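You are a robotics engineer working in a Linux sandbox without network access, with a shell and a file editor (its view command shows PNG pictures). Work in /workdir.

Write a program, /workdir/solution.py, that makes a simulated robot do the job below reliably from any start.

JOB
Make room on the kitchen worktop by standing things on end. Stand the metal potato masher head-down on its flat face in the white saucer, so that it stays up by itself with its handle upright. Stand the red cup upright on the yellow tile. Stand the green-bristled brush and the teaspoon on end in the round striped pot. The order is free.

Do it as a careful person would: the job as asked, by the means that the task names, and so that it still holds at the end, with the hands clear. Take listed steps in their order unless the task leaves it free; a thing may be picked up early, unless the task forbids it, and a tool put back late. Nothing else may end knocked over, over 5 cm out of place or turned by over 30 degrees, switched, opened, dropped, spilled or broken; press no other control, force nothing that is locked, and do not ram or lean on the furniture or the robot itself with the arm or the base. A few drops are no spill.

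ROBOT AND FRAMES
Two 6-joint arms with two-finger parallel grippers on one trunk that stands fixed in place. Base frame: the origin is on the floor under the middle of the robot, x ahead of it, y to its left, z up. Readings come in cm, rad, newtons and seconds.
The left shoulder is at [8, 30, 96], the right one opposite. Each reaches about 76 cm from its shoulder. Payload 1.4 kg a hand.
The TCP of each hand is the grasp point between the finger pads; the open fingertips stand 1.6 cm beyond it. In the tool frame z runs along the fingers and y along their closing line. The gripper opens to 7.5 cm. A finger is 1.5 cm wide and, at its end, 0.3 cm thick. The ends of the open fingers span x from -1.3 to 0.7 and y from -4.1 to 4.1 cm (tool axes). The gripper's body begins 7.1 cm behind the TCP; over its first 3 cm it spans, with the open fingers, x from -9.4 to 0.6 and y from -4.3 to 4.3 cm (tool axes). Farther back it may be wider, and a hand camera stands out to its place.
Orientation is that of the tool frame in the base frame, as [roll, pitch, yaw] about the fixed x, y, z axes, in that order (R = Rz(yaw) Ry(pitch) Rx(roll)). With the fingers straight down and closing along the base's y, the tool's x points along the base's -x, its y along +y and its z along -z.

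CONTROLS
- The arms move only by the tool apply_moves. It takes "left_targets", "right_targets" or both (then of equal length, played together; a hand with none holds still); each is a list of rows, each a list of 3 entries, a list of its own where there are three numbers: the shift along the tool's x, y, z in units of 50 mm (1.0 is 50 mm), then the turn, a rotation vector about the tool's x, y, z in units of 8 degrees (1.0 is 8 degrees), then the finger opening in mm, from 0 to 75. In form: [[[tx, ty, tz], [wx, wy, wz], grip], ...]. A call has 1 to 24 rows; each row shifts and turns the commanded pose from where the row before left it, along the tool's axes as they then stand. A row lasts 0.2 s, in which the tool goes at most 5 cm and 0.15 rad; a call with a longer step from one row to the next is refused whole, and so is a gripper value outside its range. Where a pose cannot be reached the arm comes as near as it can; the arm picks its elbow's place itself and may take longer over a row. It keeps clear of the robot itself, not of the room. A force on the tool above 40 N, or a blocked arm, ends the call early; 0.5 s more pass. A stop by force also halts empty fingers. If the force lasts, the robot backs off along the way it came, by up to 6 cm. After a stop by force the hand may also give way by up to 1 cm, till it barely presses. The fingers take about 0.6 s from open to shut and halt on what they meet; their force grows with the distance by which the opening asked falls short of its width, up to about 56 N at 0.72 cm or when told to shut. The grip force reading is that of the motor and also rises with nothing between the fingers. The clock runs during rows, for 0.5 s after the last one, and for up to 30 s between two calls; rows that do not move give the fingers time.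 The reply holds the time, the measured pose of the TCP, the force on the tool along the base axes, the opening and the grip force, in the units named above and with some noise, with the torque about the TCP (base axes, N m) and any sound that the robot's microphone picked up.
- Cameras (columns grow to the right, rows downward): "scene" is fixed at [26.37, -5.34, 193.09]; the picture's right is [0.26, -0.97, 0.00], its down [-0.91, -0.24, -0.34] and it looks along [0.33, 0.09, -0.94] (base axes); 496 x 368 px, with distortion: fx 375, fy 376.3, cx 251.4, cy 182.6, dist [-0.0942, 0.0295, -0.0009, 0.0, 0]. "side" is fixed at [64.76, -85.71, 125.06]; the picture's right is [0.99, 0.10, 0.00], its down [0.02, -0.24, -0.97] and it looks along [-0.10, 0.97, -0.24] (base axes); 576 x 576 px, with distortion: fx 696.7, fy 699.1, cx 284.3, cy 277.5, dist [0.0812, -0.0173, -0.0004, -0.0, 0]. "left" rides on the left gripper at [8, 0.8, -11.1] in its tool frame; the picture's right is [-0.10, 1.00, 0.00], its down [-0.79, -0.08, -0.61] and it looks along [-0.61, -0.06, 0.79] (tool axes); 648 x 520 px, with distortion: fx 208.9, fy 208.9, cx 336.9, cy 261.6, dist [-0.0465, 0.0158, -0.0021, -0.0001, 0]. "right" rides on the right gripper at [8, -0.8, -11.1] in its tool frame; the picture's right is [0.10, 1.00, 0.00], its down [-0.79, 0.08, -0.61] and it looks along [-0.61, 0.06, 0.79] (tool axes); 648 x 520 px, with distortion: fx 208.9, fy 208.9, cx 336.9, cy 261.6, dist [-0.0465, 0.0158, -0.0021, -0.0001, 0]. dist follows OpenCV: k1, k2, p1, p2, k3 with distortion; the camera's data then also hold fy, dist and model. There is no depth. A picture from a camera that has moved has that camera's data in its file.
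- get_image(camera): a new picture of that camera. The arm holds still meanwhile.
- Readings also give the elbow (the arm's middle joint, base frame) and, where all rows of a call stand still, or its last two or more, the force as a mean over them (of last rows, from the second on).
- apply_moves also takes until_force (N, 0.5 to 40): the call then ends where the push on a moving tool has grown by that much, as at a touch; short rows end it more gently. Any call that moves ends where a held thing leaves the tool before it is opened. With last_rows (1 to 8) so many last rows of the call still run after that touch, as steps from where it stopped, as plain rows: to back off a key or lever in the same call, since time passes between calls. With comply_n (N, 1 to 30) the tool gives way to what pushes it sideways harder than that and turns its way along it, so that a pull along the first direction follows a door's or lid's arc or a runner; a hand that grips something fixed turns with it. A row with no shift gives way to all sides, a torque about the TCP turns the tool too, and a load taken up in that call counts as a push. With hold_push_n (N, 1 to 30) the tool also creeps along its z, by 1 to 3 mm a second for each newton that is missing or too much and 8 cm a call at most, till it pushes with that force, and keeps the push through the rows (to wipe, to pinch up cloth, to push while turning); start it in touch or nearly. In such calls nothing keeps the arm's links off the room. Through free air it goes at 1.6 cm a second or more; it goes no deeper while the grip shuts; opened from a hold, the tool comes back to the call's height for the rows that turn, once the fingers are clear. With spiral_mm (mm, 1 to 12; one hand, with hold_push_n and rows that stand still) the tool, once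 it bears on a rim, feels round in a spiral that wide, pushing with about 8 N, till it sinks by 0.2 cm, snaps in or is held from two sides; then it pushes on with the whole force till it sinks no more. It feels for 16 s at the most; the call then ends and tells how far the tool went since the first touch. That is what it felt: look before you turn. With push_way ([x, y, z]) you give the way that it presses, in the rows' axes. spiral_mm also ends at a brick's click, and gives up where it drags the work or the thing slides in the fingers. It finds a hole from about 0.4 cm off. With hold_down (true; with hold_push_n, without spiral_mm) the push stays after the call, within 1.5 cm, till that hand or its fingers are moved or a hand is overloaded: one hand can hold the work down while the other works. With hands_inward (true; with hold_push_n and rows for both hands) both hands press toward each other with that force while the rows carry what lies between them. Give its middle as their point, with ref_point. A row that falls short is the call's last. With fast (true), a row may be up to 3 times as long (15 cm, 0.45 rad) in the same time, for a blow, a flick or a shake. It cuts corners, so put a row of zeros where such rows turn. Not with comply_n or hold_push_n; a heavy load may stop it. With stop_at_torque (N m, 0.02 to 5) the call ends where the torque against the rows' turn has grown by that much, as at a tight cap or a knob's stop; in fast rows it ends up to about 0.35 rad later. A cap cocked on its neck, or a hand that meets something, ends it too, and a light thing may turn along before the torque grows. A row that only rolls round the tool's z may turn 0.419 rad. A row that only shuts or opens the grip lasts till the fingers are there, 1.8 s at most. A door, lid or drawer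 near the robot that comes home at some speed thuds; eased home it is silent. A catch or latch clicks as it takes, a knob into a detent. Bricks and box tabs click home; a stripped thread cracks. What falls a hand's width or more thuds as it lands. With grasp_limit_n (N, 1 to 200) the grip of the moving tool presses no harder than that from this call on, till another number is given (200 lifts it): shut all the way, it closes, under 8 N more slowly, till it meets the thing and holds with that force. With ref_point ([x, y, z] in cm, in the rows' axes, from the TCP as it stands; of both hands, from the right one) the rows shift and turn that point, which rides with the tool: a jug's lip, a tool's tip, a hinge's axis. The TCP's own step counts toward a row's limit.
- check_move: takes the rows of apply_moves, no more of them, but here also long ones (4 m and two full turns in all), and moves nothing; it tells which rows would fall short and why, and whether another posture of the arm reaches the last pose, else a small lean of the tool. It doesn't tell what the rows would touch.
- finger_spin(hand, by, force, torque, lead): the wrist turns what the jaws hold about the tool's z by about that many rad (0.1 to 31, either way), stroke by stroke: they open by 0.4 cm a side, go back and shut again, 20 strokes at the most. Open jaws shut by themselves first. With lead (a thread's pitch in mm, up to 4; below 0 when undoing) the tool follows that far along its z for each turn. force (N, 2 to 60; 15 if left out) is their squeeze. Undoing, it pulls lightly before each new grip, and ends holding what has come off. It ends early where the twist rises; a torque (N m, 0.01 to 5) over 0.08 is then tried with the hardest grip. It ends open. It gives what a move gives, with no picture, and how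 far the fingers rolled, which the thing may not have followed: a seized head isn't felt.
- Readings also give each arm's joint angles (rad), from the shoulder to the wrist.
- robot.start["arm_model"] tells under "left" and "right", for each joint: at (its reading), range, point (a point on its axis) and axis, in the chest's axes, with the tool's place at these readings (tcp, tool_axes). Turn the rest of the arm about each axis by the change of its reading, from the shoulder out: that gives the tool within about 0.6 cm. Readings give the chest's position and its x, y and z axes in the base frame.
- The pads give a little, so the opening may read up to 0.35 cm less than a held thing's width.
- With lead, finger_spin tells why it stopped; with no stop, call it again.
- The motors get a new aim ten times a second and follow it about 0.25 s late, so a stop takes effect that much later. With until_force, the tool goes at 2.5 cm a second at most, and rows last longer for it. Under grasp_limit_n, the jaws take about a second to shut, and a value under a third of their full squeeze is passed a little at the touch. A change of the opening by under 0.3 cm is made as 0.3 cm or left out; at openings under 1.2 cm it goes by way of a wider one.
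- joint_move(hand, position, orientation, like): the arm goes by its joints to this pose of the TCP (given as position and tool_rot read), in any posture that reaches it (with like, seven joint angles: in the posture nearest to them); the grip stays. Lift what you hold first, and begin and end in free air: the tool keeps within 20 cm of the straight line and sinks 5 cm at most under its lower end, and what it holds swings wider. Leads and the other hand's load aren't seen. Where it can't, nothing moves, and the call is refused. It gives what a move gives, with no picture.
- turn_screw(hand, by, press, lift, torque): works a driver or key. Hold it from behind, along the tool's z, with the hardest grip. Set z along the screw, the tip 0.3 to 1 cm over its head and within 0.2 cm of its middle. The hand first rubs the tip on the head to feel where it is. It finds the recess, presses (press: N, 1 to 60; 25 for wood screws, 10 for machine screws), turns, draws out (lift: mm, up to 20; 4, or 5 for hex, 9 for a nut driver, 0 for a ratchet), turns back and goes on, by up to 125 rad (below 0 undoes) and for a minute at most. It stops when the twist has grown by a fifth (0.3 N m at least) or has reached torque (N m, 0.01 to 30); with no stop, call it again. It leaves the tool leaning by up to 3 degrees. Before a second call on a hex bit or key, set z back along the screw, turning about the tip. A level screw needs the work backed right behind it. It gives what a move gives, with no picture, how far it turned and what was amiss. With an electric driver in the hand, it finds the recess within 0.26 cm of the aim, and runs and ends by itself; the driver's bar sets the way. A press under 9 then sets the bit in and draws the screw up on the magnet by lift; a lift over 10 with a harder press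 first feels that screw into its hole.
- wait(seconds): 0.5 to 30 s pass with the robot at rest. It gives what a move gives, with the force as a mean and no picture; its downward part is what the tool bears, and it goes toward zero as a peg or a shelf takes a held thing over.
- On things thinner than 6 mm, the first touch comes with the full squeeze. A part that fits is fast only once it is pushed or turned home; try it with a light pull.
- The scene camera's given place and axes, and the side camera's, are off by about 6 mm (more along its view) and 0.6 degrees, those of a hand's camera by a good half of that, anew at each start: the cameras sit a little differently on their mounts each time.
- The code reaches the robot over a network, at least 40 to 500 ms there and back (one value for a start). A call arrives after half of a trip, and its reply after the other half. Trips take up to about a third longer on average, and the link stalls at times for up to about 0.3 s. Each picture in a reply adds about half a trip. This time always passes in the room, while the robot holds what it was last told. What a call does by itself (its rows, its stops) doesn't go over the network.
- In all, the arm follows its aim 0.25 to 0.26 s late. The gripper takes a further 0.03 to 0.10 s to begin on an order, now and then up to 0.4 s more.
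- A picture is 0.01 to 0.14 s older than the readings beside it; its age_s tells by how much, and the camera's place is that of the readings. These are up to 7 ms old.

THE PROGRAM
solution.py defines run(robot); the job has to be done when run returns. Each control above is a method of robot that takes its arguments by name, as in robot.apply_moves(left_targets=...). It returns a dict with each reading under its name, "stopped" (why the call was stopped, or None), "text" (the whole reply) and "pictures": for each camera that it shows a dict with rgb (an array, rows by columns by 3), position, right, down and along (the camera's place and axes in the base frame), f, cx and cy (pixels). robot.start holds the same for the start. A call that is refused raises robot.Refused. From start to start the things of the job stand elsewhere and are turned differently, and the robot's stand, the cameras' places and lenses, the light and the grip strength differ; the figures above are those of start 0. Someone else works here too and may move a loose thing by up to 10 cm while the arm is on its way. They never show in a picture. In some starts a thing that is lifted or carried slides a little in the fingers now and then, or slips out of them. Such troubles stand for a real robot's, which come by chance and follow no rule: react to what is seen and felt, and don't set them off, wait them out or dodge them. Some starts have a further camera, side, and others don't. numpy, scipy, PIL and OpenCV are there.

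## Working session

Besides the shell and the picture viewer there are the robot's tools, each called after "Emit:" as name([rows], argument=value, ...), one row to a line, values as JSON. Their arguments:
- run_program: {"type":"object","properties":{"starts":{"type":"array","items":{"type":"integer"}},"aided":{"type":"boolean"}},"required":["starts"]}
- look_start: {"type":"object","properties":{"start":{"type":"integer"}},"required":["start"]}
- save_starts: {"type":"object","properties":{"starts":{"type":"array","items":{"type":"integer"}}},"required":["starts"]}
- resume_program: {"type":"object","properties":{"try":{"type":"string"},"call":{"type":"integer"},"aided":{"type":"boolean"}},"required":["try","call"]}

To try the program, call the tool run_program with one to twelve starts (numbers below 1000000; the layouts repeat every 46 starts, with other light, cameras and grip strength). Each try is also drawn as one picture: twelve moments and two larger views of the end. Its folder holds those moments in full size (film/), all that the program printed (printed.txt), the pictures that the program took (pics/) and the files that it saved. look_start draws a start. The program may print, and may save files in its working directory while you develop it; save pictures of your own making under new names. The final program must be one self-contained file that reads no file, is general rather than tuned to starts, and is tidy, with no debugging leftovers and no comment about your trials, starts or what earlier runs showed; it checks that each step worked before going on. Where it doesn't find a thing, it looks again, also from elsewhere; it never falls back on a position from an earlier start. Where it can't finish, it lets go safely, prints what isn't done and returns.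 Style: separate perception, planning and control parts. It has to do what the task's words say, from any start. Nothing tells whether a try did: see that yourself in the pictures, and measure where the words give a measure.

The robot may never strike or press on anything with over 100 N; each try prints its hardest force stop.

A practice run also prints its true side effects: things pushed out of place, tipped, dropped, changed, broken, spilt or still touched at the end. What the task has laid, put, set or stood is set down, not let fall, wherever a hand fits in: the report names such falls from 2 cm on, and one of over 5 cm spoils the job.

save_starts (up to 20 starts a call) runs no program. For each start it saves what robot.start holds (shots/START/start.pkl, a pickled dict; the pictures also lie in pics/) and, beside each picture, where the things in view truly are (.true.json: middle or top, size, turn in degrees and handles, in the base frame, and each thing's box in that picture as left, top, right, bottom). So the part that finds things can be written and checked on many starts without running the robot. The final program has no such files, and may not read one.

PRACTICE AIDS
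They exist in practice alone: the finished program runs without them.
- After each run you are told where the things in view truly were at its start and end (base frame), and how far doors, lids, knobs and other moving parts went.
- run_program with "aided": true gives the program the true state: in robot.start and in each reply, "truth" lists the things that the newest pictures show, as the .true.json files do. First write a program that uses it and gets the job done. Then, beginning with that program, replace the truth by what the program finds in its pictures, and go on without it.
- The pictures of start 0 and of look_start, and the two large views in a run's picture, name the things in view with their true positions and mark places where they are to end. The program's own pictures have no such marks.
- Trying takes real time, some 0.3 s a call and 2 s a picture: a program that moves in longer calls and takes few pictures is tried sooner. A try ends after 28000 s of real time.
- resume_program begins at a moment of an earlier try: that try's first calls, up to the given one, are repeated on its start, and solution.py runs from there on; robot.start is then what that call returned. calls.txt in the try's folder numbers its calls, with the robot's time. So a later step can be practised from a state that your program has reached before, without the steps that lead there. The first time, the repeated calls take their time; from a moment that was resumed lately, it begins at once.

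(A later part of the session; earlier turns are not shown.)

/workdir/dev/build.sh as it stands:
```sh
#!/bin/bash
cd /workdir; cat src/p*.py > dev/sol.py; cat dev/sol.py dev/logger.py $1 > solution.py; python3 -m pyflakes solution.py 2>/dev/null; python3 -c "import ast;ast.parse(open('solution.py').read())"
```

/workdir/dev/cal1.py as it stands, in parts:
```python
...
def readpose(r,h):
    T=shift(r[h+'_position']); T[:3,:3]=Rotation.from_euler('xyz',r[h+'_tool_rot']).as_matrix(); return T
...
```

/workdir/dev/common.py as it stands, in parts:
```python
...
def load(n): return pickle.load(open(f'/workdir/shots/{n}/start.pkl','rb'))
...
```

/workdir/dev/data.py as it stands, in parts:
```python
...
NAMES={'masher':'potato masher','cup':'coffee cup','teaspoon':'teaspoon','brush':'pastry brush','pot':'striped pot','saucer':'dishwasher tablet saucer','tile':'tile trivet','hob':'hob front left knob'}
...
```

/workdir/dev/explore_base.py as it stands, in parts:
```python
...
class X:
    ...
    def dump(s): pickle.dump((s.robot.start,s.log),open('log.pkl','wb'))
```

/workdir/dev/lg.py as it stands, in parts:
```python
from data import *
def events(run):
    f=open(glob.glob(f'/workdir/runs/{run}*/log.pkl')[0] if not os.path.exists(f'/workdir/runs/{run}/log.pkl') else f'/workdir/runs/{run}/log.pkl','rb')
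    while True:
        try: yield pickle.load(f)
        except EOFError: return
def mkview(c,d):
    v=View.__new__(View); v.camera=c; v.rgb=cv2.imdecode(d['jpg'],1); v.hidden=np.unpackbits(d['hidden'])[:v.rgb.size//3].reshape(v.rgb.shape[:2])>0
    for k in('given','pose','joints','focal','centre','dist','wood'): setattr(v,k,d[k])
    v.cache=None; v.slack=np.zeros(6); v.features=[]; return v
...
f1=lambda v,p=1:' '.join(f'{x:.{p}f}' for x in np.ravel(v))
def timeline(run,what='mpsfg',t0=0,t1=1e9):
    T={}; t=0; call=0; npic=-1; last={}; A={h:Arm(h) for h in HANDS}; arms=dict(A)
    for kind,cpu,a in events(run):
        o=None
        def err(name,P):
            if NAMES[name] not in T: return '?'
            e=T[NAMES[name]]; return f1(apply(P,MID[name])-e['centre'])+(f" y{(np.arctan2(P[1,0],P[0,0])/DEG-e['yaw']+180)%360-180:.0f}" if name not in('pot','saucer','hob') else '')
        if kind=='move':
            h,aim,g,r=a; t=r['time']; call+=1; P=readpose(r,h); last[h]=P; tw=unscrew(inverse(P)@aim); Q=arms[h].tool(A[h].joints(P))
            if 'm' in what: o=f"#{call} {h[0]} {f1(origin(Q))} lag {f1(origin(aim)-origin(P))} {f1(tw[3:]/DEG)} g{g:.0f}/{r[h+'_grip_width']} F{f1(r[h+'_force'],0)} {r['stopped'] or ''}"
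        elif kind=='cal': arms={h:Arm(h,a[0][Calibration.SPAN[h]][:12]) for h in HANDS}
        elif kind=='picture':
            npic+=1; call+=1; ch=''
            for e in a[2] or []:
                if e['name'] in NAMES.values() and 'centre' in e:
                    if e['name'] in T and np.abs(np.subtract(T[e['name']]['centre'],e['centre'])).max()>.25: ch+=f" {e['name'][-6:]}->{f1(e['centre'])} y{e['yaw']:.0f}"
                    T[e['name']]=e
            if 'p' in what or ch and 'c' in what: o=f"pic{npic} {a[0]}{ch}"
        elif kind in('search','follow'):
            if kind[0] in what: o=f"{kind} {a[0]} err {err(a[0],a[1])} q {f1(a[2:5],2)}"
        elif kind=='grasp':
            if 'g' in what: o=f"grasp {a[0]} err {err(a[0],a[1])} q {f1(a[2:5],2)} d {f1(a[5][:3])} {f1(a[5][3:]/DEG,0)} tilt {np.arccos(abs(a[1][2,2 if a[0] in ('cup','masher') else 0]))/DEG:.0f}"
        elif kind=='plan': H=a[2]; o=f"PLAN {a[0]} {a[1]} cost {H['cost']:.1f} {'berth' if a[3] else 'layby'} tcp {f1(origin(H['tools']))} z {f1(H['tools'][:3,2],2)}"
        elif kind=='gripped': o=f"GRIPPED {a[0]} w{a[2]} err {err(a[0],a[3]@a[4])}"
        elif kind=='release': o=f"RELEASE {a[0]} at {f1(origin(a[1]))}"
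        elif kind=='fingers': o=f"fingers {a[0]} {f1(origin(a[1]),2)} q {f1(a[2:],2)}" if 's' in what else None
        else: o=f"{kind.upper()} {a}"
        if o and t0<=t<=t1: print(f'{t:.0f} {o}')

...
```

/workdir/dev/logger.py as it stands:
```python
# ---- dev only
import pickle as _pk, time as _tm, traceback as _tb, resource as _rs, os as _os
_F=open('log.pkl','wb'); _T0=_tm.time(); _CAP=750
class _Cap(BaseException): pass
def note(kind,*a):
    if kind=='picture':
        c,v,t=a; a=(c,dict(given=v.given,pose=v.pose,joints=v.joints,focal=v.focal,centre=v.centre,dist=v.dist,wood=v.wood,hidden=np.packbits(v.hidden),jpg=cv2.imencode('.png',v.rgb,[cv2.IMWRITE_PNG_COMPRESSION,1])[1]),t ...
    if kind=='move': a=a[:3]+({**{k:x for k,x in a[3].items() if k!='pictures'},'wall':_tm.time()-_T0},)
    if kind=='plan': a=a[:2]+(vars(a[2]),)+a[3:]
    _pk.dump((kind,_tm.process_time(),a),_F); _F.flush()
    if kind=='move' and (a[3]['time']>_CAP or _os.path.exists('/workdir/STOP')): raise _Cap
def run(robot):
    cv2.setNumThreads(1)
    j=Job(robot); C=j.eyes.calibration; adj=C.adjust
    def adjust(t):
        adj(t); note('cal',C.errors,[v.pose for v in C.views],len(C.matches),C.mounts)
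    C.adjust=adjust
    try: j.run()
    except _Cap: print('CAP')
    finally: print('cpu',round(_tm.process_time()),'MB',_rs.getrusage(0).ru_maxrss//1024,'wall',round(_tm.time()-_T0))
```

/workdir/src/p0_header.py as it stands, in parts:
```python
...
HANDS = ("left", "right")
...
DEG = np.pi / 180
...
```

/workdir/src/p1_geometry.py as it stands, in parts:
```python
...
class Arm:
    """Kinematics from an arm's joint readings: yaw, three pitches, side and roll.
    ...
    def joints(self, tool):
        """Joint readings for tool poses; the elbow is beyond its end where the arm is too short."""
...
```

```bash
cd /workdir/dev; python3 - <<'E'
s=open('lg.py').read()
a=s.index('def events'); b=s.index('def mkview')
s=s[:a]+'''def events(run):
    d=f'/workdir/runs/{run}' if os.path.exists(f'/workdir/runs/{run}') else glob.glob(f'/workdir/runs/{run}*')[0]
    for name in sorted(glob.glob(d+'/log*.pkl')):
        f=open(name,'rb')
        while True:
            try: yield pickle.load(f)
            except (EOFError,pickle.UnpicklingError): break
'''+s[b:]
a=s.index("        elif kind=='grasp':"); b=s.index("        elif kind=='plan'")
s=s[:a]+'''        elif kind=='grasp':
            if 'g' in what: o=f"grasp {a[0]} err {err(a[0],a[1])} q {f1(a[2:4],2)} d {f1(a[4][:3])} {f1(a[4][3:]/DEG,0)} | was {err(a[0],a[5])} | kept {err(a[0],a[6])} | slid {err(a[0],a[7])} sc {f1(a[8:10])} tilt {np.arccos(abs(a[1][2,2 if a[0] in ('cup','masher') else 0]))/DEG:.0f}/{T.get(NAMES[a[0]],{}).get('tilt',0):.0f}"
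        elif kind=='mosaic': o=f"mosaic {[err('teaspoon',p) for p in a[0]]} {f1(a[1],2)}" if 's' in what else None
'''+s[b:]
s=s.replace("f1(a[2:5],2)}\"\n        elif kind=='grasp'","f1(a[2:4],2)}\"\n        elif kind=='grasp'")
open('lg.py','w').write(s)
s=open('logger.py').read()
s=s.replace("_F=open('log.pkl','wb');","_F=[open('log0.pkl','wb')];").replace("    _pk.dump((kind,_tm.process_time(),a),_F); _F.flush()","    if _F[-1].tell()>35e6: _F.append(open(f'log{len(_F)}.pkl','wb'))\n    _pk.dump((kind,_tm.process_time(),a),_F[-1]); _F[-1].flush()")
open('logger.py','w').write(s)
E
export OMP_NUM_THREADS=1 OPENBLAS_NUM_THREADS=1; python3 lg.py 009_start6 msfgc 60 330 | cut -c1-210 | head -150
```

```text
62 #31 r 40.9 -27.9 112.7 lag 0.3 0.2 0.1 -0.5 0.1 0.2 g75/7.51 F-4 -1 -3 
66 #33 r 38.6 -18.0 111.0 lag 0.0 -0.0 0.1 0.2 0.4 -0.3 g75/7.51 F-0 -1 -2 
68 #34 r 40.1 -14.1 111.9 lag 0.2 0.2 0.2 0.5 -0.5 -0.2 g75/7.51 F2 -0 1 
70 #35 r 35.3 -5.6 111.8 lag 0.0 0.0 0.0 0.3 0.4 -0.6 g75/7.51 F0 -5 -3 
73 #37 r 35.4 -5.3 120.9 lag 0.1 0.1 0.0 0.2 0.3 -0.6 g75/7.51 F-1 -5 -7 
76 #38 r 38.5 5.6 117.0 lag 0.0 -0.2 0.2 -0.2 -0.6 0.9 g75/7.51 F1 4 3 
79 #39 r 39.8 13.0 122.9 lag -0.1 -0.3 0.5 -0.5 -0.3 0.8 g75/7.51 F3 5 2 
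81 #40 r 39.7 13.0 114.0 lag 0.2 0.1 -0.7 0.4 0.3 0.0 g75/7.51 F0 2 1 
84 #42 r 36.4 0.1 113.1 lag 0.1 -0.2 0.4 -0.1 0.0 0.5 g75/7.51 F-5 -5 -8 
88 #44 r 40.3 -5.6 117.7 lag 0.0 -0.1 0.1 -0.6 0.1 0.0 g75/7.51 F2 1 4 
90 #45 r 32.9 -19.1 112.8 lag -0.2 0.0 -0.2 -0.3 -0.1 -0.3 g75/7.51 F2 1 1 
92 #47 r 32.8 -19.1 116.3 lag -0.0 0.0 0.5 -0.3 -0.1 -0.3 g75/7.51 F0 1 -3 
96 #48 r 30.4 -46.9 112.9 lag -0.2 -0.4 0.1 0.6 0.2 -0.3 g75/7.51 F-2 2 -4 
96 fingers left 0.22 0.01 0.12 q 1.00 0.36
96 fingers right -0.30 0.24 -0.21 q 1.00 0.31
96 search hob err 0.1 -0.1 0.0 q 3.62 0.45
96 search pot err 0.2 0.3 0.0 q 2.98 0.36
96 search saucer err -0.0 0.2 0.0 q 5.00 0.36
96 search tile err 0.1 0.4 0.0 y90 q 4.71 0.50
96 search masher err 0.1 0.3 0.0 y179 q 3.92 0.31
96 search cup err 0.4 0.3 0.0 y-3 q 3.06 0.38
96 search brush err 0.0 0.4 0.0 y-0 q 5.00 0.35
96 mosaic ['0.2 0.3 0.0 y3', '6.5 6.3 0.0 y-159', '2.0 -1.5 0.0 y33'] 0.57 0.42 0.37
96 search teaspoon err -0.0 -0.2 0.0 y1 q 4.25 0.19
96 PLAN masher left cost 1.3 berth tcp 0.0 0.0 15.5 z -0.90 0.40 -0.17
110 #49 l 55.6 5.4 108.1 lag -0.1 -0.3 -0.7 0.2 0.3 0.1 g75/7.51 F-1 1 1 
110 follow masher err 0.2 0.2 0.0 y-179 q 1.62 0.36
113 #52 l 59.7 3.4 106.8 lag 0.3 -0.0 -0.3 0.1 0.4 0.4 g40/4.01 F-6 2 -1 
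114 #53 l 60.1 3.5 107.1 lag 0.1 0.0 -0.5 -0.1 0.5 0.1 g40/4.01 F-5 2 -3 
114 follow masher err 0.7 0.4 0.0 y180 q 0.42 0.53
117 #55 l 62.4 2.5 106.5 lag 0.1 0.0 -0.5 -0.3 0.7 -0.1 g40/4.01 F-7 4 -2 
119 #56 l 62.4 2.5 106.5 lag 0.1 -0.0 -0.5 -0.4 0.6 -0.0 g0/0.44 F-5 2 -0 
119 GRIPPED masher w0.44 err 0.4 0.3 -0.0 y155
121 #57 l 62.2 2.6 107.9 lag -0.0 0.0 2.2 -0.1 -2.8 -0.1 g0/0.44 F2 -1 -2 
122 #58 l 62.4 2.6 109.1 lag -0.1 -0.1 2.8 0.2 -4.0 0.0 g0/0.44 F-1 0 -5 
126 #59 l 74.9 23.0 114.2 lag 0.1 0.2 0.2 -0.2 -0.9 -0.1 g0/0.44 F1 -1 -1 
132 #60 r 56.7 -2.3 110.4 lag 0.3 0.6 -0.0 0.4 -0.7 -0.9 g75/7.51 F-10 -3 -4 
134 #61 r 62.3 1.3 110.9 lag -0.1 0.3 -0.9 -0.9 -0.2 1.1 g75/7.51 F9 2 4 
134 pic16 right masher->74.8 22.5 112.1 y-5
134 follow saucer err -0.5 -0.2 0.0 q 1.50 0.32
134 grasp masher err -0.2 0.7 -0.6 y-180 q 1.40 0.20 d 0.6 0.2 -0.3 1 1 -0 | was 0.2 0.5 -0.1 y-179 | kept -0.2 0.7 -0.6 y-180 | slid -0.2 0.5 -0.8 y-180 sc 22.1 23.1 tilt 0/1
138 #65 l 75.3 22.9 112.7 lag 0.1 -0.0 0.7 -0.4 -1.7 0.2 g0/0.44 F2 0 2 
140 #66 l 75.3 23.1 113.5 lag -0.1 -0.2 0.9 -0.1 -1.6 0.4 g0/0.44 F-8 2 -4 
141 #67 l 75.2 22.9 108.8 lag -0.3 -0.2 2.4 0.0 -3.3 0.0 g0/0.44 F10 -1 1 
143 #68 l 75.3 22.9 109.6 lag -0.4 -0.2 2.5 0.1 -3.0 -0.3 g0/0.44 F12 -1 2 
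143 pic19 right masher->75.2 22.8 107.6 y-3
143 follow saucer err 0.2 1.1 0.0 q 1.00 0.25
143 grasp masher err -0.3 0.3 -0.0 y179 q 1.15 0.22 d -0.5 0.0 -0.1 0 -1 0 | was -0.3 0.3 -0.5 y179 | kept -0.3 0.3 -0.0 y179 | slid -0.3 0.4 0.6 y179 sc 22.2 26.4 tilt 1/2
145 #71 l 75.3 23.9 109.8 lag 0.2 0.2 0.5 -0.0 -1.0 -0.4 g0/0.44 F-16 1 -6 
147 #72 l 75.6 24.0 109.0 lag 0.2 0.2 0.4 -0.2 -1.0 -0.3 g0/0.44 F0 -0 1 
148 #73 l 75.9 24.1 107.3 lag -0.3 0.2 0.4 -0.3 -0.7 -0.1 g0/0.44 F8 -1 2 
148 RELEASE masher at 75.8 24.3 91.9
150 #74 l 75.9 24.1 106.9 lag -0.3 0.2 0.8 -0.2 -0.5 -0.2 g27/2.72 F7 -2 1 
152 #75 l 70.0 24.5 107.7 lag -0.3 -0.0 0.9 -0.4 -0.9 -0.2 g27/2.72 F9 0 2 
152 pic21 left masher->75.2 7.3 92.2 y0
152 follow saucer err 0.3 1.6 0.0 q 1.79 0.16
152 search saucer err 0.4 1.8 0.0 q 1.77 0.16
152 follow masher err 0.9 17.4 12.8 y168 q 2.22 0.01
152 search masher err 0.7 5.3 -0.3 y-3 q 1.53 0.13
152 SETBACK ('no way to take the masher',)
158 #79 l 30.1 46.8 112.8 lag -0.4 -0.3 -0.1 0.0 0.6 -0.3 g75/7.51 F3 2 5 
160 #80 r 56.8 -1.3 109.7 lag -0.0 -0.3 1.5 1.3 -0.3 -1.5 g75/7.51 F6 2 2 
165 #81 r 28.9 -47.7 115.2 lag -0.2 -0.1 -0.0 0.4 -0.0 0.5 g75/7.51 F0 1 -3 
165 follow masher err 0.7 5.3 -0.3 y-3 q 1.00 0.03
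165 search masher err 6.7 26.6 -0.3 y-87 q 1.00 0.14
165 SETBACK ('no way to take the masher',)
165 PLAN cup right cost 0.7 berth tcp -0.1 -0.1 3.9 z 0.41 0.71 -0.57
170 #84 r 52.6 -19.5 102.9 lag 0.2 0.2 -0.2 0.1 0.0 0.4 g75/7.51 F-1 -1 -1 
171 #85 r 52.5 -19.1 98.9 lag -0.1 0.1 -0.6 0.3 0.5 -0.2 g75/7.51 F1 -0 2 
171 follow cup err 0.3 0.1 0.0 y-1 q 1.10 0.24
174 #88 r 55.5 -20.2 96.0 lag 0.5 -0.0 0.0 -0.6 -0.4 0.0 g75/7.51 F-5 -2 -1 
176 #89 r 56.0 -20.3 96.4 lag 0.2 0.0 -0.0 -0.3 -0.0 0.0 g75/7.51 F-5 -1 -2 
176 follow masher err 6.7 27.6 -0.3 y-92 q 0.44 0.01
176 search masher err 8.1 21.8 -0.3 y8 q 0.35 0.43
176 follow cup err 0.3 -0.3 0.0 y-4 q 0.57 0.22
176 search cup err -2.1 1.6 0.0 y-108 q 0.78 0.18
178 #91 r 57.6 -20.6 94.9 lag 0.4 -0.0 -0.0 -0.1 -0.2 0.5 g75/7.51 F-6 -1 -1 
180 #92 r 57.8 -20.6 95.1 lag 0.2 -0.1 -0.2 -0.0 0.1 0.3 g0/6.29 F-4 -1 1 
180 GRIPPED cup w6.29 err 0.3 0.2 0.2 y-2
182 #93 r 57.3 -20.7 96.6 lag 0.6 0.0 2.0 -1.0 -2.7 1.2 g0/6.29 F-0 -0 -4 
183 #94 r 57.8 -20.6 97.9 lag 0.8 0.0 2.3 -0.9 -3.4 1.5 g0/6.29 F-1 -0 -2 
186 #95 r 57.9 -20.5 106.8 lag 0.3 -0.1 1.8 -0.6 -2.4 1.0 g0/6.29 F-4 -2 -6 
188 #96 r 63.2 -10.5 104.6 lag 0.3 0.5 -0.4 -0.4 -0.4 -0.5 g0/6.29 F-4 -2 1 
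190 #97 r 66.8 -9.0 95.5 lag 0.6 0.6 2.9 -0.6 -4.7 -0.4 g0/6.29 F7 2 -3 
190 pic29 right ee cup->69.1 -10.0 95.8 y-38
190 pic30 scene ee cup->69.4 -9.9 98.8 y-38
190 follow saucer err 0.1 0.4 0.0 q 2.00 0.13
190 follow tile err 0.0 0.1 0.0 y93 q 0.69 0.10
190 search tile err -2.2 0.0 0.0 y91 q 0.76 0.25
190 search masher err 5.4 24.4 -0.3 y154 q 2.00 0.09
194 #100 r 65.4 -9.3 102.1 lag 0.1 0.3 -0.3 -0.3 -0.1 -0.2 g0/6.29 F-4 -2 -1 
194 SETBACK ('the cup or its place has shifted',)
196 #101 r 64.5 -9.5 97.2 lag 0.4 0.2 1.5 -0.1 -2.3 -1.1 g0/6.29 F-10 -1 -5 
196 pic31 right ee cup->65.6 -10.0 95.5 y-14
196 follow tile err -2.2 0.4 0.0 y91 q 1.21 0.08
196 search tile err 0.9 1.0 0.0 y-179 q 1.24 0.27
196 search masher err 0.3 22.7 1.0 y158 q 3.87 0.07
200 #104 r 64.1 -9.4 96.8 lag 0.7 0.1 2.7 0.8 -3.8 -1.8 g0/6.29 F8 2 -1 
200 SETBACK ('the cup or its place has shifted',)
203 #105 r 66.8 -8.7 102.7 lag 0.4 0.4 0.5 0.1 -1.1 0.4 g0/6.29 F-14 -6 -6 
203 pic33 right ee cup->66.9 -10.5 99.7 y-37
203 pic34 scene ee cup->67.3 -10.4 101.2 y-37
203 follow saucer err 0.3 0.5 0.0 q 2.00 0.13
203 follow tile err 0.8 1.3 0.0 y-176 q 1.26 0.11
203 search tile err 4.4 1.0 0.0 y-91 q 1.43 0.16
203 search masher err -3.3 25.4 -0.3 y65 q 4.53 0.05
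208 #108 r 66.6 -8.5 97.3 lag 0.3 0.3 0.7 -0.1 -1.5 0.1 g0/6.29 F-9 -4 -3 
210 #109 r 66.9 -8.3 101.2 lag 0.0 0.1 -0.2 -0.1 0.2 -0.2 g0/6.29 F3 0 -0 
210 SETBACK ('the right hand does not get to where it should',)
212 #110 r 66.7 -8.7 97.1 lag 0.0 0.1 0.7 -0.2 -1.0 -0.1 g0/6.29 F9 4 1 
212 pic35 right ee cup->66.8 -10.2 95.3 y-37
212 follow tile err 1.3 0.9 0.0 y-179 q 0.74 0.19
212 search tile err 3.3 0.9 0.0 y-89 q 1.19 0.22
212 search masher err 0.0 -2.3 -0.3 y9 q 3.29 0.07
216 #113 r 66.4 -8.7 99.4 lag 0.6 0.2 1.8 -0.2 -3.1 0.0 g0/6.29 F-11 -4 -4 
218 #114 r 66.8 -8.6 97.8 lag 0.6 0.2 2.4 -0.1 -3.8 0.0 g0/6.29 F6 2 1 
220 #115 r 66.1 -8.8 100.4 lag 0.2 0.1 -0.6 0.0 0.1 0.2 g0/6.29 F-7 -2 -1 
220 SETBACK ('the right hand does not get to where it should',)
221 #116 r 66.8 -8.5 97.0 lag 0.3 -0.0 1.4 0.0 -2.1 0.3 g0/6.29 F6 2 2 
221 pic37 right ee cup->67.3 -10.0 95.3 y-37
221 follow tile err 1.1 0.8 0.0 y-179 q 0.76 0.16
221 search tile err 3.1 0.7 0.0 y-179 q 0.71 0.39
221 search masher err 0.6 -1.9 -0.3 y12 q 3.31 0.05
226 #119 r 66.1 -8.9 99.9 lag 0.2 0.0 -0.5 0.1 0.1 0.2 g0/6.29 F-3 -1 1 
226 SETBACK ('the cup or its place has shifted',)
227 #120 r 69.4 -8.6 97.2 lag 0.5 -0.3 0.3 0.2 -0.7 0.1 g0/6.29 F4 2 1 
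227 pic39 right ee cup->69.7 -10.0 95.4 y-37
227 follow tile err 3.1 0.6 0.0 y-179 q 0.81 0.34
227 search masher err -1.3 -1.6 1.0 y-92 q 3.96 0.03
231 #123 r 69.2 -9.2 97.2 lag 0.6 -0.1 1.7 0.1 -2.7 -0.0 g0/6.29 F4 2 -1 
233 #124 r 68.0 -9.7 96.6 lag 0.2 -0.1 1.1 0.3 -1.2 0.2 g0/6.29 F-6 -2 -1 
233 SETBACK ('the right hand does not get to where it should',)
235 #125 r 69.4 -9.0 100.8 lag 0.4 0.1 -0.4 0.1 -0.6 0.3 g0/6.29 F-5 -3 -1 
235 pic41 right ee cup->70.4 -10.5 95.2 y-38
235 follow tile err 2.6 0.4 0.0 y180 q 1.24 0.04
235 search tile err 0.1 0.6 0.0 y89 q 1.02 0.17
235 search masher err -0.4 0.9 1.0 y-94 q 5.00 0.03
235 SETBACK ('the cup or its place has shifted',)
240 #128 r 66.1 -9.0 96.5 lag 0.5 0.3 1.2 -0.1 -1.9 -0.1 g0/6.26 F-11 -6 -4 
240 pic43 right ee cup->67.2 -10.4 95.5 y-38
240 follow tile err 0.6 0.5 0.0 y91 q 0.74 0.50
240 search masher err 1.8 -3.2 -0.3 y21 q 2.97 0.07
244 #131 r 67.1 -8.8 96.6 lag -0.5 -0.3 -1.3 -0.1 2.3 0.1 g0/6.26 F-1 -0 3 
246 #132 r 65.4 -9.4 98.2 lag -0.1 -0.1 -1.7 -0.2 1.9 0.1 g0/6.26 F-5 -2 1 
246 SETBACK ('the right hand does not get to where it should',)
248 #133 r 67.1 -9.0 96.8 lag -0.6 -0.3 0.4 -0.1 0.9 0.4 g0/6.26 F4 2 -1 
248 pic45 right ee cup->67.8 -10.1 95.2 y-37
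248 follow tile err 0.3 0.5 0.0 y91 q 0.76 0.17
248 search tile err 2.2 0.4 0.0 y-179 q 0.74 0.43
248 search masher err -1.0 -1.5 1.0 y-91 q 3.54 0.05
```

View /workdir/runs/009_start6/film.png

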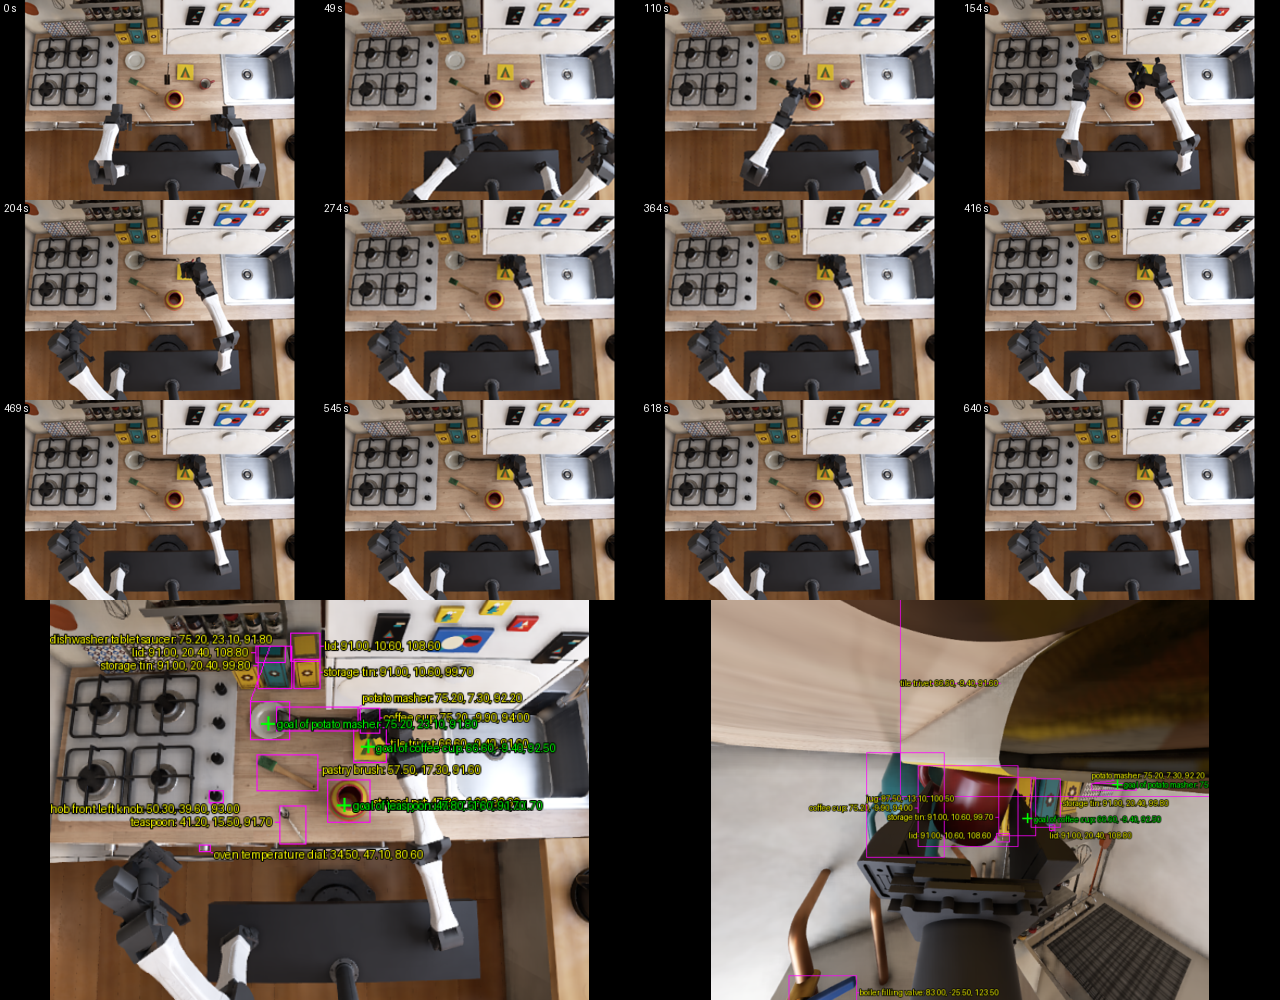

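```bash
cd /workdir/dev; cat > jl.py <<'E'
from lg import *
def jl(run,t0,t1,hands=HANDS):
    A={h:Arm(h) for h in HANDS}; aim={}; t=0; prev={}
    for kind,cpu,a in events(run):
        if kind=='move':
            h,am,g,r=a; dt=r['time']-t; t=r['time']; new=A[h].joints(am); d=new-aim.get(h,new); aim[h]=new
            if t0<=t<=t1:
                for k in hands:
                    if k not in aim: continue
                    q=A[k].joints(readpose(r,k))
                    if k==h: print(f"{t:.1f} (+{dt:.1f}) {k[0]} move d {f1(d*1000,0):32s} lag {f1((aim[k]-q)*1000,0):24s} q {f1(q,2)} g{g:.0f}/{r[k+'_grip_width']}")
                    elif k in prev and np.abs(q-prev[k]).max()>.003: print(f"        {k[0]} still {'':34s} lag {f1((aim[k]-q)*1000,0)}")
                    prev[k]=q
        if kind=='picture' and a[0] in hands and t0<=t<=t1:
            k=a[0]; q=a[1]['joints']; print(f"        {k[0]} pic {'':36s} lag {f1((aim[k]-q)*1000,0)}"); prev[k]=q
if __name__=='__main__': jl(sys.argv[1],float(sys.argv[2]),float(sys.argv[3]),*([sys.argv[4:]] if sys.argv[4:] else []))
E
python3 jl.py 009_start6 110 153 left;  python3 jl.py 009_start6 170 240 right; sed -n 95,104p ../runs/009_start6/calls.txt
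```

```text
113.3 (+3.6) l move d 14 182 -201 15 25 12             lag 2 12 -13 9 4 6           q -0.47 0.38 1.65 -0.31 -0.01 0.00 g40/4.01
114.5 (+1.2) l move d 4 3 -15 19 -1 3                  lag 1 8 -1 2 -2 3            q -0.47 0.38 1.62 -0.28 -0.01 0.01 g40/4.01
        l pic                                      lag 1 10 -7 7 -0 2
116.7 (+2.2) l move d 0 101 -122 21 -3 -7              lag 0 9 -5 8 -5 -2           q -0.47 0.48 1.50 -0.27 -0.01 0.01 g40/4.01
119.0 (+2.3) l move d 0 0 0 0 0 0                      lag -2 9 -4 6 -9 -1          q -0.46 0.48 1.50 -0.27 -0.00 0.01 g0/0.44
120.8 (+1.8) l move d 0 -32 -98 113 0 -0               lag -1 -20 -14 -15 -3 -1     q -0.47 0.48 1.41 -0.13 -0.01 0.01 g0/0.44
122.2 (+1.4) l move d 1 -11 -10 -29 8 0                lag -1 -24 -11 -35 3 0       q -0.46 0.47 1.40 -0.14 -0.01 0.01 g0/0.44
125.6 (+3.4) l move d 357 388 -751 379 -13 -2          lag 2 -10 25 -32 -1 -1       q -0.11 0.85 0.61 0.23 -0.02 0.01 g0/0.44
        l pic                                      lag 3 -6 15 -27 0 -1
138.2 (+4.2) l move d -9 4 27 -29 -26 6                lag -3 -9 16 -35 -9 4        q -0.11 0.85 0.65 0.21 -0.03 0.01 g0/0.44
139.6 (+1.4) l move d -3 -0 -28 12 -6 4                lag -5 -13 13 -28 -6 8       q -0.11 0.85 0.62 0.21 -0.04 0.01 g0/0.44
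141.4 (+1.8) l move d -3 -86 295 -216 5 3              lag -5 -34 17 -40 -4 3       q -0.12 0.79 0.92 0.01 -0.04 0.01 g0/0.44
142.7 (+1.3) l move d 2 -3 -11 -7 1 -8                 lag -4 -31 2 -23 -1 -4       q -0.12 0.78 0.92 -0.02 -0.04 0.01 g0/0.44
        l pic                                      lag -3 -29 -1 -23 1 -4
145.4 (+2.7) l move d 25 43 -46 49 22 -3               lag 4 6 -14 -8 3 -5          q -0.10 0.79 0.89 0.02 -0.02 0.01 g0/0.44
146.7 (+1.3) l move d 4 18 -11 6 0 -1                  lag 3 4 -8 -14 -0 -5         q -0.09 0.81 0.87 0.03 -0.02 0.01 g0/0.44
148.2 (+1.5) l move d -0 -28 129 -117 -5 1             lag 2 -20 30 -22 -3 -2       q -0.09 0.80 0.96 -0.08 -0.02 0.01 g0/0.44
150.0 (+1.8) l move d 0 0 0 0 0 0                      lag 2 -19 10 -0 -2 -3        q -0.09 0.80 0.98 -0.10 -0.02 0.01 g27/2.72
152.2 (+2.2) l move d -8 -278 423 -145 -8 -1           lag -3 -20 10 -5 -10 -4      q -0.10 0.53 1.41 -0.24 -0.02 0.01 g27/2.72
        l pic                                      lag -3 -20 7 -3 -8 -4
170.8 (+1.2) r move d 7 16 145 -148 2 6                lag 3 10 6 -5 3 3            q 0.34 0.29 1.70 0.35 0.47 0.42 g75/7.51
        r pic                                      lag 5 11 6 -4 6 5
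174.3 (+3.5) r move d -63 118 -59 -96 -77 -75          lag -6 10 -8 -14 -11 -8      q 0.29 0.41 1.66 0.27 0.41 0.36 g75/7.51
175.5 (+1.2) r move d -4 -1 -5 -9 -8 -5                lag -3 6 -7 -3 -7 -3         q 0.28 0.41 1.65 0.25 0.39 0.35 g75/7.51
        r pic                                      lag -2 7 -7 -4 -6 -2
178.2 (+2.7) r move d -14 84 -65 -7 7 10               lag -3 12 -14 -3 -2 5        q 0.27 0.49 1.60 0.24 0.40 0.35 g75/7.51
180.1 (+1.9) r move d 0 0 0 0 0 0                      lag -3 8 -4 -5 -4 3          q 0.27 0.50 1.58 0.24 0.40 0.35 g0/6.29
182.0 (+1.9) r move d 0 -43 -84 118 0 0                lag -3 -24 -12 -18 -2 -2     q 0.27 0.49 1.51 0.37 0.40 0.36 g0/6.29
183.4 (+1.4) r move d 1 -15 -9 -31 3 -8                lag -2 -24 -15 -28 4 -1      q 0.27 0.47 1.50 0.35 0.39 0.35 g0/6.29
185.6 (+2.2) r move d 0 15 -368 371 0 0                lag -2 -18 -19 -10 4 -1      q 0.27 0.48 1.14 0.70 0.39 0.35 g0/6.29
188.1 (+2.5) r move d 54 550 -820 310 -419 -310        lag 6 3 17 -28 -3 -4         q 0.31 1.01 0.28 1.03 -0.02 0.04 g0/6.29
189.7 (+1.6) r move d 3 74 137 -268 -3 -2              lag 5 -96 120 -108 -3 -2     q 0.32 1.18 0.32 0.84 -0.02 0.04 g0/6.29
        r pic                                      lag 6 -114 154 -125 -2 -2
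194.2 (+4.5) r move d 0 -6 -138 167 -0 0               lag 3 0 15 -18 -3 -1         q 0.32 1.08 0.29 0.92 -0.02 0.04 g0/6.29
196.4 (+2.2) r move d -82 -89 298 -156 -397 -299       lag -2 -17 -4 -20 -14 -5     q 0.24 1.01 0.60 0.77 -0.41 -0.26 g0/6.29
        r pic                                      lag -2 -24 11 -28 -14 -4
200.3 (+3.9) r move d -0 125 -298 198 -0 -0            lag -1 -26 -23 -23 -4 -3     q 0.24 1.14 0.32 0.97 -0.42 -0.26 g0/6.29
202.7 (+2.4) r move d 85 -88 119 -215 406 310          lag 4 37 -78 23 6 10         q 0.32 0.99 0.50 0.71 -0.02 0.04 g0/6.29
        r pic                                      lag 5 21 -51 1 7 11
208.3 (+5.6) r move d 5 91 -41 56 7 9                  lag 4 7 -28 -4 3 4           q 0.33 1.11 0.41 0.79 -0.01 0.05 g0/6.29
210.2 (+1.9) r move d -1 -66 52 -44 -4 -9              lag 1 11 -13 6 -1 -3         q 0.33 1.04 0.44 0.74 -0.01 0.05 g0/6.29
211.9 (+1.7) r move d -3 40 5 28 -4 -6                 lag 2 -36 56 -38 -1 -1       q 0.32 1.13 0.38 0.81 -0.02 0.04 g0/6.29
        r pic                                      lag 0 -42 70 -41 0 0
216.3 (+4.4) r move d -0 -70 44 -49 -1 4               lag 1 -14 -13 -27 -1 2       q 0.33 1.04 0.49 0.75 -0.02 0.04 g0/6.29
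217.6 (+1.3) r move d -1 59 -79 29 1 2                 lag 1 -26 -7 -34 1 2         q 0.32 1.11 0.41 0.78 -0.02 0.04 g0/6.29
219.6 (+2.0) r move d -0 40 -100 117 -0 0              lag -0 21 -17 -1 -0 3        q 0.33 1.10 0.32 0.87 -0.02 0.04 g0/6.29
221.1 (+1.5) r move d -1 -24 116 -109 1 0              lag -2 -29 22 -30 1 4        q 0.33 1.13 0.39 0.79 -0.02 0.04 g0/6.29
        r pic                                      lag -0 -42 47 -31 2 4
225.5 (+4.4) r move d -0 27 -116 118 -0 -0             lag -1 14 -8 -3 0 3          q 0.32 1.11 0.31 0.88 -0.02 0.04 g0/6.29
227.2 (+1.7) r move d -23 45 73 -234 -22 -10           lag -7 41 -85 33 -2 -2       q 0.31 1.13 0.46 0.61 -0.04 0.04 g0/6.29
        r pic                                      lag -5 31 -68 22 1 -1
230.9 (+3.7) r move d -5 8 -72 54 -0 -3                lag -4 1 -41 -8 -0 -1        q 0.30 1.18 0.34 0.70 -0.04 0.03 g0/6.29
233.4 (+2.5) r move d 0 -5 -2 98 0 0                   lag -1 9 -50 19 5 4          q 0.30 1.16 0.35 0.77 -0.05 0.03 g0/6.29
235.0 (+1.6) r move d 7 -26 32 -129 11 9               lag 0 -13 50 -48 3 6         q 0.30 1.16 0.28 0.71 -0.03 0.04 g0/6.29
        r pic                                      lag 1 -8 92 -31 6 7
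239.5 (+4.5) r move d 21 -77 148 83 17 8               lag 2 11 -51 6 2 0           q 0.32 1.06 0.53 0.74 -0.01 0.05 g0/6.26
        r pic                                      lag 3 -4 -19 -10 5 2
95 185.6 s apply_moves
96 188.1 s apply_moves
97 189.7 s apply_moves
98 189.9 s get_image
99 190.7 s get_image
100 194.2 s apply_moves
101 196.4 s apply_moves
102 196.6 s get_image
103 197.2 s get_image
104 200.3 s apply_moves
```

```bash
cd /workdir/dev; python3 - <<'E'
from lg import *
A={h:Arm(h) for h in HANDS}
for kind,cpu,a in events('009_start6'):
    if kind=='move':
        h,am,g,r=a
        if 183<r['time']<237 : print(r['time'],h[0],'aim',f1(A[h].joints(am),3),'| pose',f1(A[h].joints(readpose(r,h)),3),'| read',f1(r[h+'_joint angles'],3))
        if 189<r['time']<190: print(r['text'])
s=load(0); print(s['arm_model']['right'])
E
```

```text
183.4 r aim 0.266 0.447 1.488 0.323 0.396 0.347 | pose 0.268 0.471 1.504 0.351 0.392 0.348 | read 0.269 0.473 0.000 1.503 0.353 1.963 0.349
185.6 r aim 0.266 0.462 1.121 0.694 0.396 0.347 | pose 0.268 0.480 1.140 0.704 0.392 0.348 | read 0.269 0.482 0.000 1.140 0.703 1.963 0.349
188.1 r aim 0.320 1.012 0.301 1.004 -0.023 0.037 | pose 0.314 1.009 0.284 1.032 -0.020 0.042 | read 0.314 1.012 0.000 0.278 1.035 1.552 0.044
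189.7 r aim 0.323 1.086 0.438 0.736 -0.026 0.035 | pose 0.318 1.182 0.318 0.843 -0.023 0.037 | read 0.318 1.176 0.000 0.330 0.838 1.548 0.037
time: 189.7
left_position: [29.87, 47.02, 113.12]
left_tool_rot: [3.138, 0.797, -2.529]
left_force: [1.0, -0.2, 2.3]
left_wrist_torque: [0.07, -0.02, 0.0]
left_grip_width: 7.51
left_grasp_force: 0.0
left_joint angles: [-0.62, -0.344, 0.0, 1.651, 1.037, 1.571, -0.005]
left_elbow: [0.4, 26.0, 120.79]
right_position: [67.18, -9.27, 93.81]
right_tool_rot: [3.081, 0.797, -2.876]
right_force: [7.1, 2.3, -3.2]
right_wrist_torque: [-0.07, 0.11, -0.02]
right_grip_width: 6.29
right_grasp_force: 56.5
right_joint angles: [0.318, 1.176, 0.0, 0.33, 0.838, 1.548, 0.037]
right_elbow: [31.11, -21.69, 106.12]
right joints allow a turn about the tool's z of: [1.92, -2.094]
chest position: [0.01, 0.0, 96.0]
chest axes: [[1.0, 0.0, 0.0], [0.0, 1.0, 0.0], [0.0, 0.0, 1.0]]
194.2 r aim 0.323 1.080 0.300 0.902 -0.026 0.035 | pose 0.321 1.080 0.285 0.920 -0.023 0.036 | read 0.321 1.080 0.000 0.283 0.922 1.548 0.037
196.4 r aim 0.241 0.991 0.598 0.746 -0.423 -0.265 | pose 0.243 1.007 0.602 0.767 -0.409 -0.260 | read 0.244 1.009 0.000 0.600 0.768 1.162 -0.260
200.3 r aim 0.241 1.115 0.300 0.945 -0.423 -0.265 | pose 0.243 1.142 0.323 0.968 -0.419 -0.262 | read 0.243 1.138 0.000 0.332 0.965 1.154 -0.262
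202.7 r aim 0.327 1.028 0.419 0.730 -0.017 0.046 | pose 0.322 0.991 0.497 0.707 -0.023 0.035 | read 0.323 0.995 0.000 0.492 0.710 1.548 0.037
208.3 r aim 0.331 1.119 0.378 0.786 -0.010 0.055 | pose 0.328 1.112 0.407 0.790 -0.013 0.051 | read 0.328 1.117 0.000 0.398 0.794 1.557 0.051
210.2 r aim 0.330 1.053 0.430 0.742 -0.015 0.046 | pose 0.329 1.042 0.443 0.736 -0.013 0.048 | read 0.328 1.038 0.000 0.450 0.731 1.557 0.047
211.9 r aim 0.326 1.093 0.435 0.769 -0.018 0.040 | pose 0.325 1.129 0.379 0.807 -0.017 0.041 | read 0.325 1.129 0.000 0.379 0.806 1.553 0.040
216.3 r aim 0.326 1.022 0.479 0.720 -0.019 0.044 | pose 0.326 1.036 0.493 0.747 -0.018 0.042 | read 0.326 1.038 0.000 0.487 0.750 1.553 0.042
217.6 r aim 0.325 1.081 0.400 0.749 -0.018 0.046 | pose 0.324 1.107 0.406 0.783 -0.020 0.044 | read 0.325 1.108 0.000 0.407 0.784 1.552 0.044
219.6 r aim 0.325 1.121 0.300 0.866 -0.018 0.046 | pose 0.325 1.101 0.317 0.867 -0.018 0.043 | read 0.325 1.103 0.000 0.312 0.867 1.553 0.044
221.1 r aim 0.324 1.098 0.416 0.756 -0.018 0.046 | pose 0.326 1.127 0.394 0.787 -0.018 0.042 | read 0.326 1.131 0.000 0.384 0.791 1.553 0.042
225.5 r aim 0.324 1.125 0.300 0.874 -0.018 0.046 | pose 0.325 1.111 0.308 0.878 -0.018 0.043 | read 0.325 1.124 0.000 0.283 0.890 1.553 0.044
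227.2 r aim 0.301 1.170 0.373 0.640 -0.040 0.036 | pose 0.308 1.130 0.458 0.607 -0.038 0.038 | read 0.307 1.131 0.000 0.454 0.609 1.532 0.038
230.9 r aim 0.297 1.179 0.302 0.695 -0.040 0.033 | pose 0.301 1.178 0.342 0.703 -0.040 0.034 | read 0.300 1.201 0.000 0.293 0.728 1.529 0.033
233.4 r aim 0.297 1.173 0.300 0.793 -0.040 0.033 | pose 0.298 1.164 0.350 0.773 -0.045 0.029 | read 0.298 1.154 0.000 0.372 0.759 1.527 0.030
235.0 r aim 0.304 1.147 0.332 0.663 -0.029 0.042 | pose 0.304 1.160 0.281 0.712 -0.032 0.037 | read 0.304 1.148 0.000 0.307 0.698 1.539 0.037
{'at': [0.0, 0.13858, 0.0, 2.06455, 0.93096, 1.56312, -0.00489], 'range': [[-2.58309, 3.01942], [-1.53589, 2.05949], [0.0, 0.0], [0.03491, 3.05433], [-1.53589, 1.53589], [0.03491, 3.10669], [-2.05949, 2.05949]], 'point': [[6.0, -30.0, -4.09], [8.0, -30.0, 0.0], [8.0, -30.0, 0.0], [11.64, -30.0, 26.15], [34.95, -30.0, 16.51], [38.96, -30.0, 9.14], [35.04, -29.97, 5.58]], 'axis': [[0.0, 0.0, 1.0], [-0.0001, 1.0, 0.0], [0.0, 0.0, 0.0], [-0.0001, 1.0, 0.0], [-0.0001, 1.0, 0.0], [-1.0, -0.0001, -0.0076], [0.0076, 0.0076, -0.9999]], 'slides': [False, False, False, False, False, False, False], 'tcp': [30.74, -29.89, -7.56], 'tool_axes': [[-1.0, -0.005, -0.0076], [-0.0051, 1.0, 0.0076], [0.0076, 0.0076, -0.9999]]}
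```

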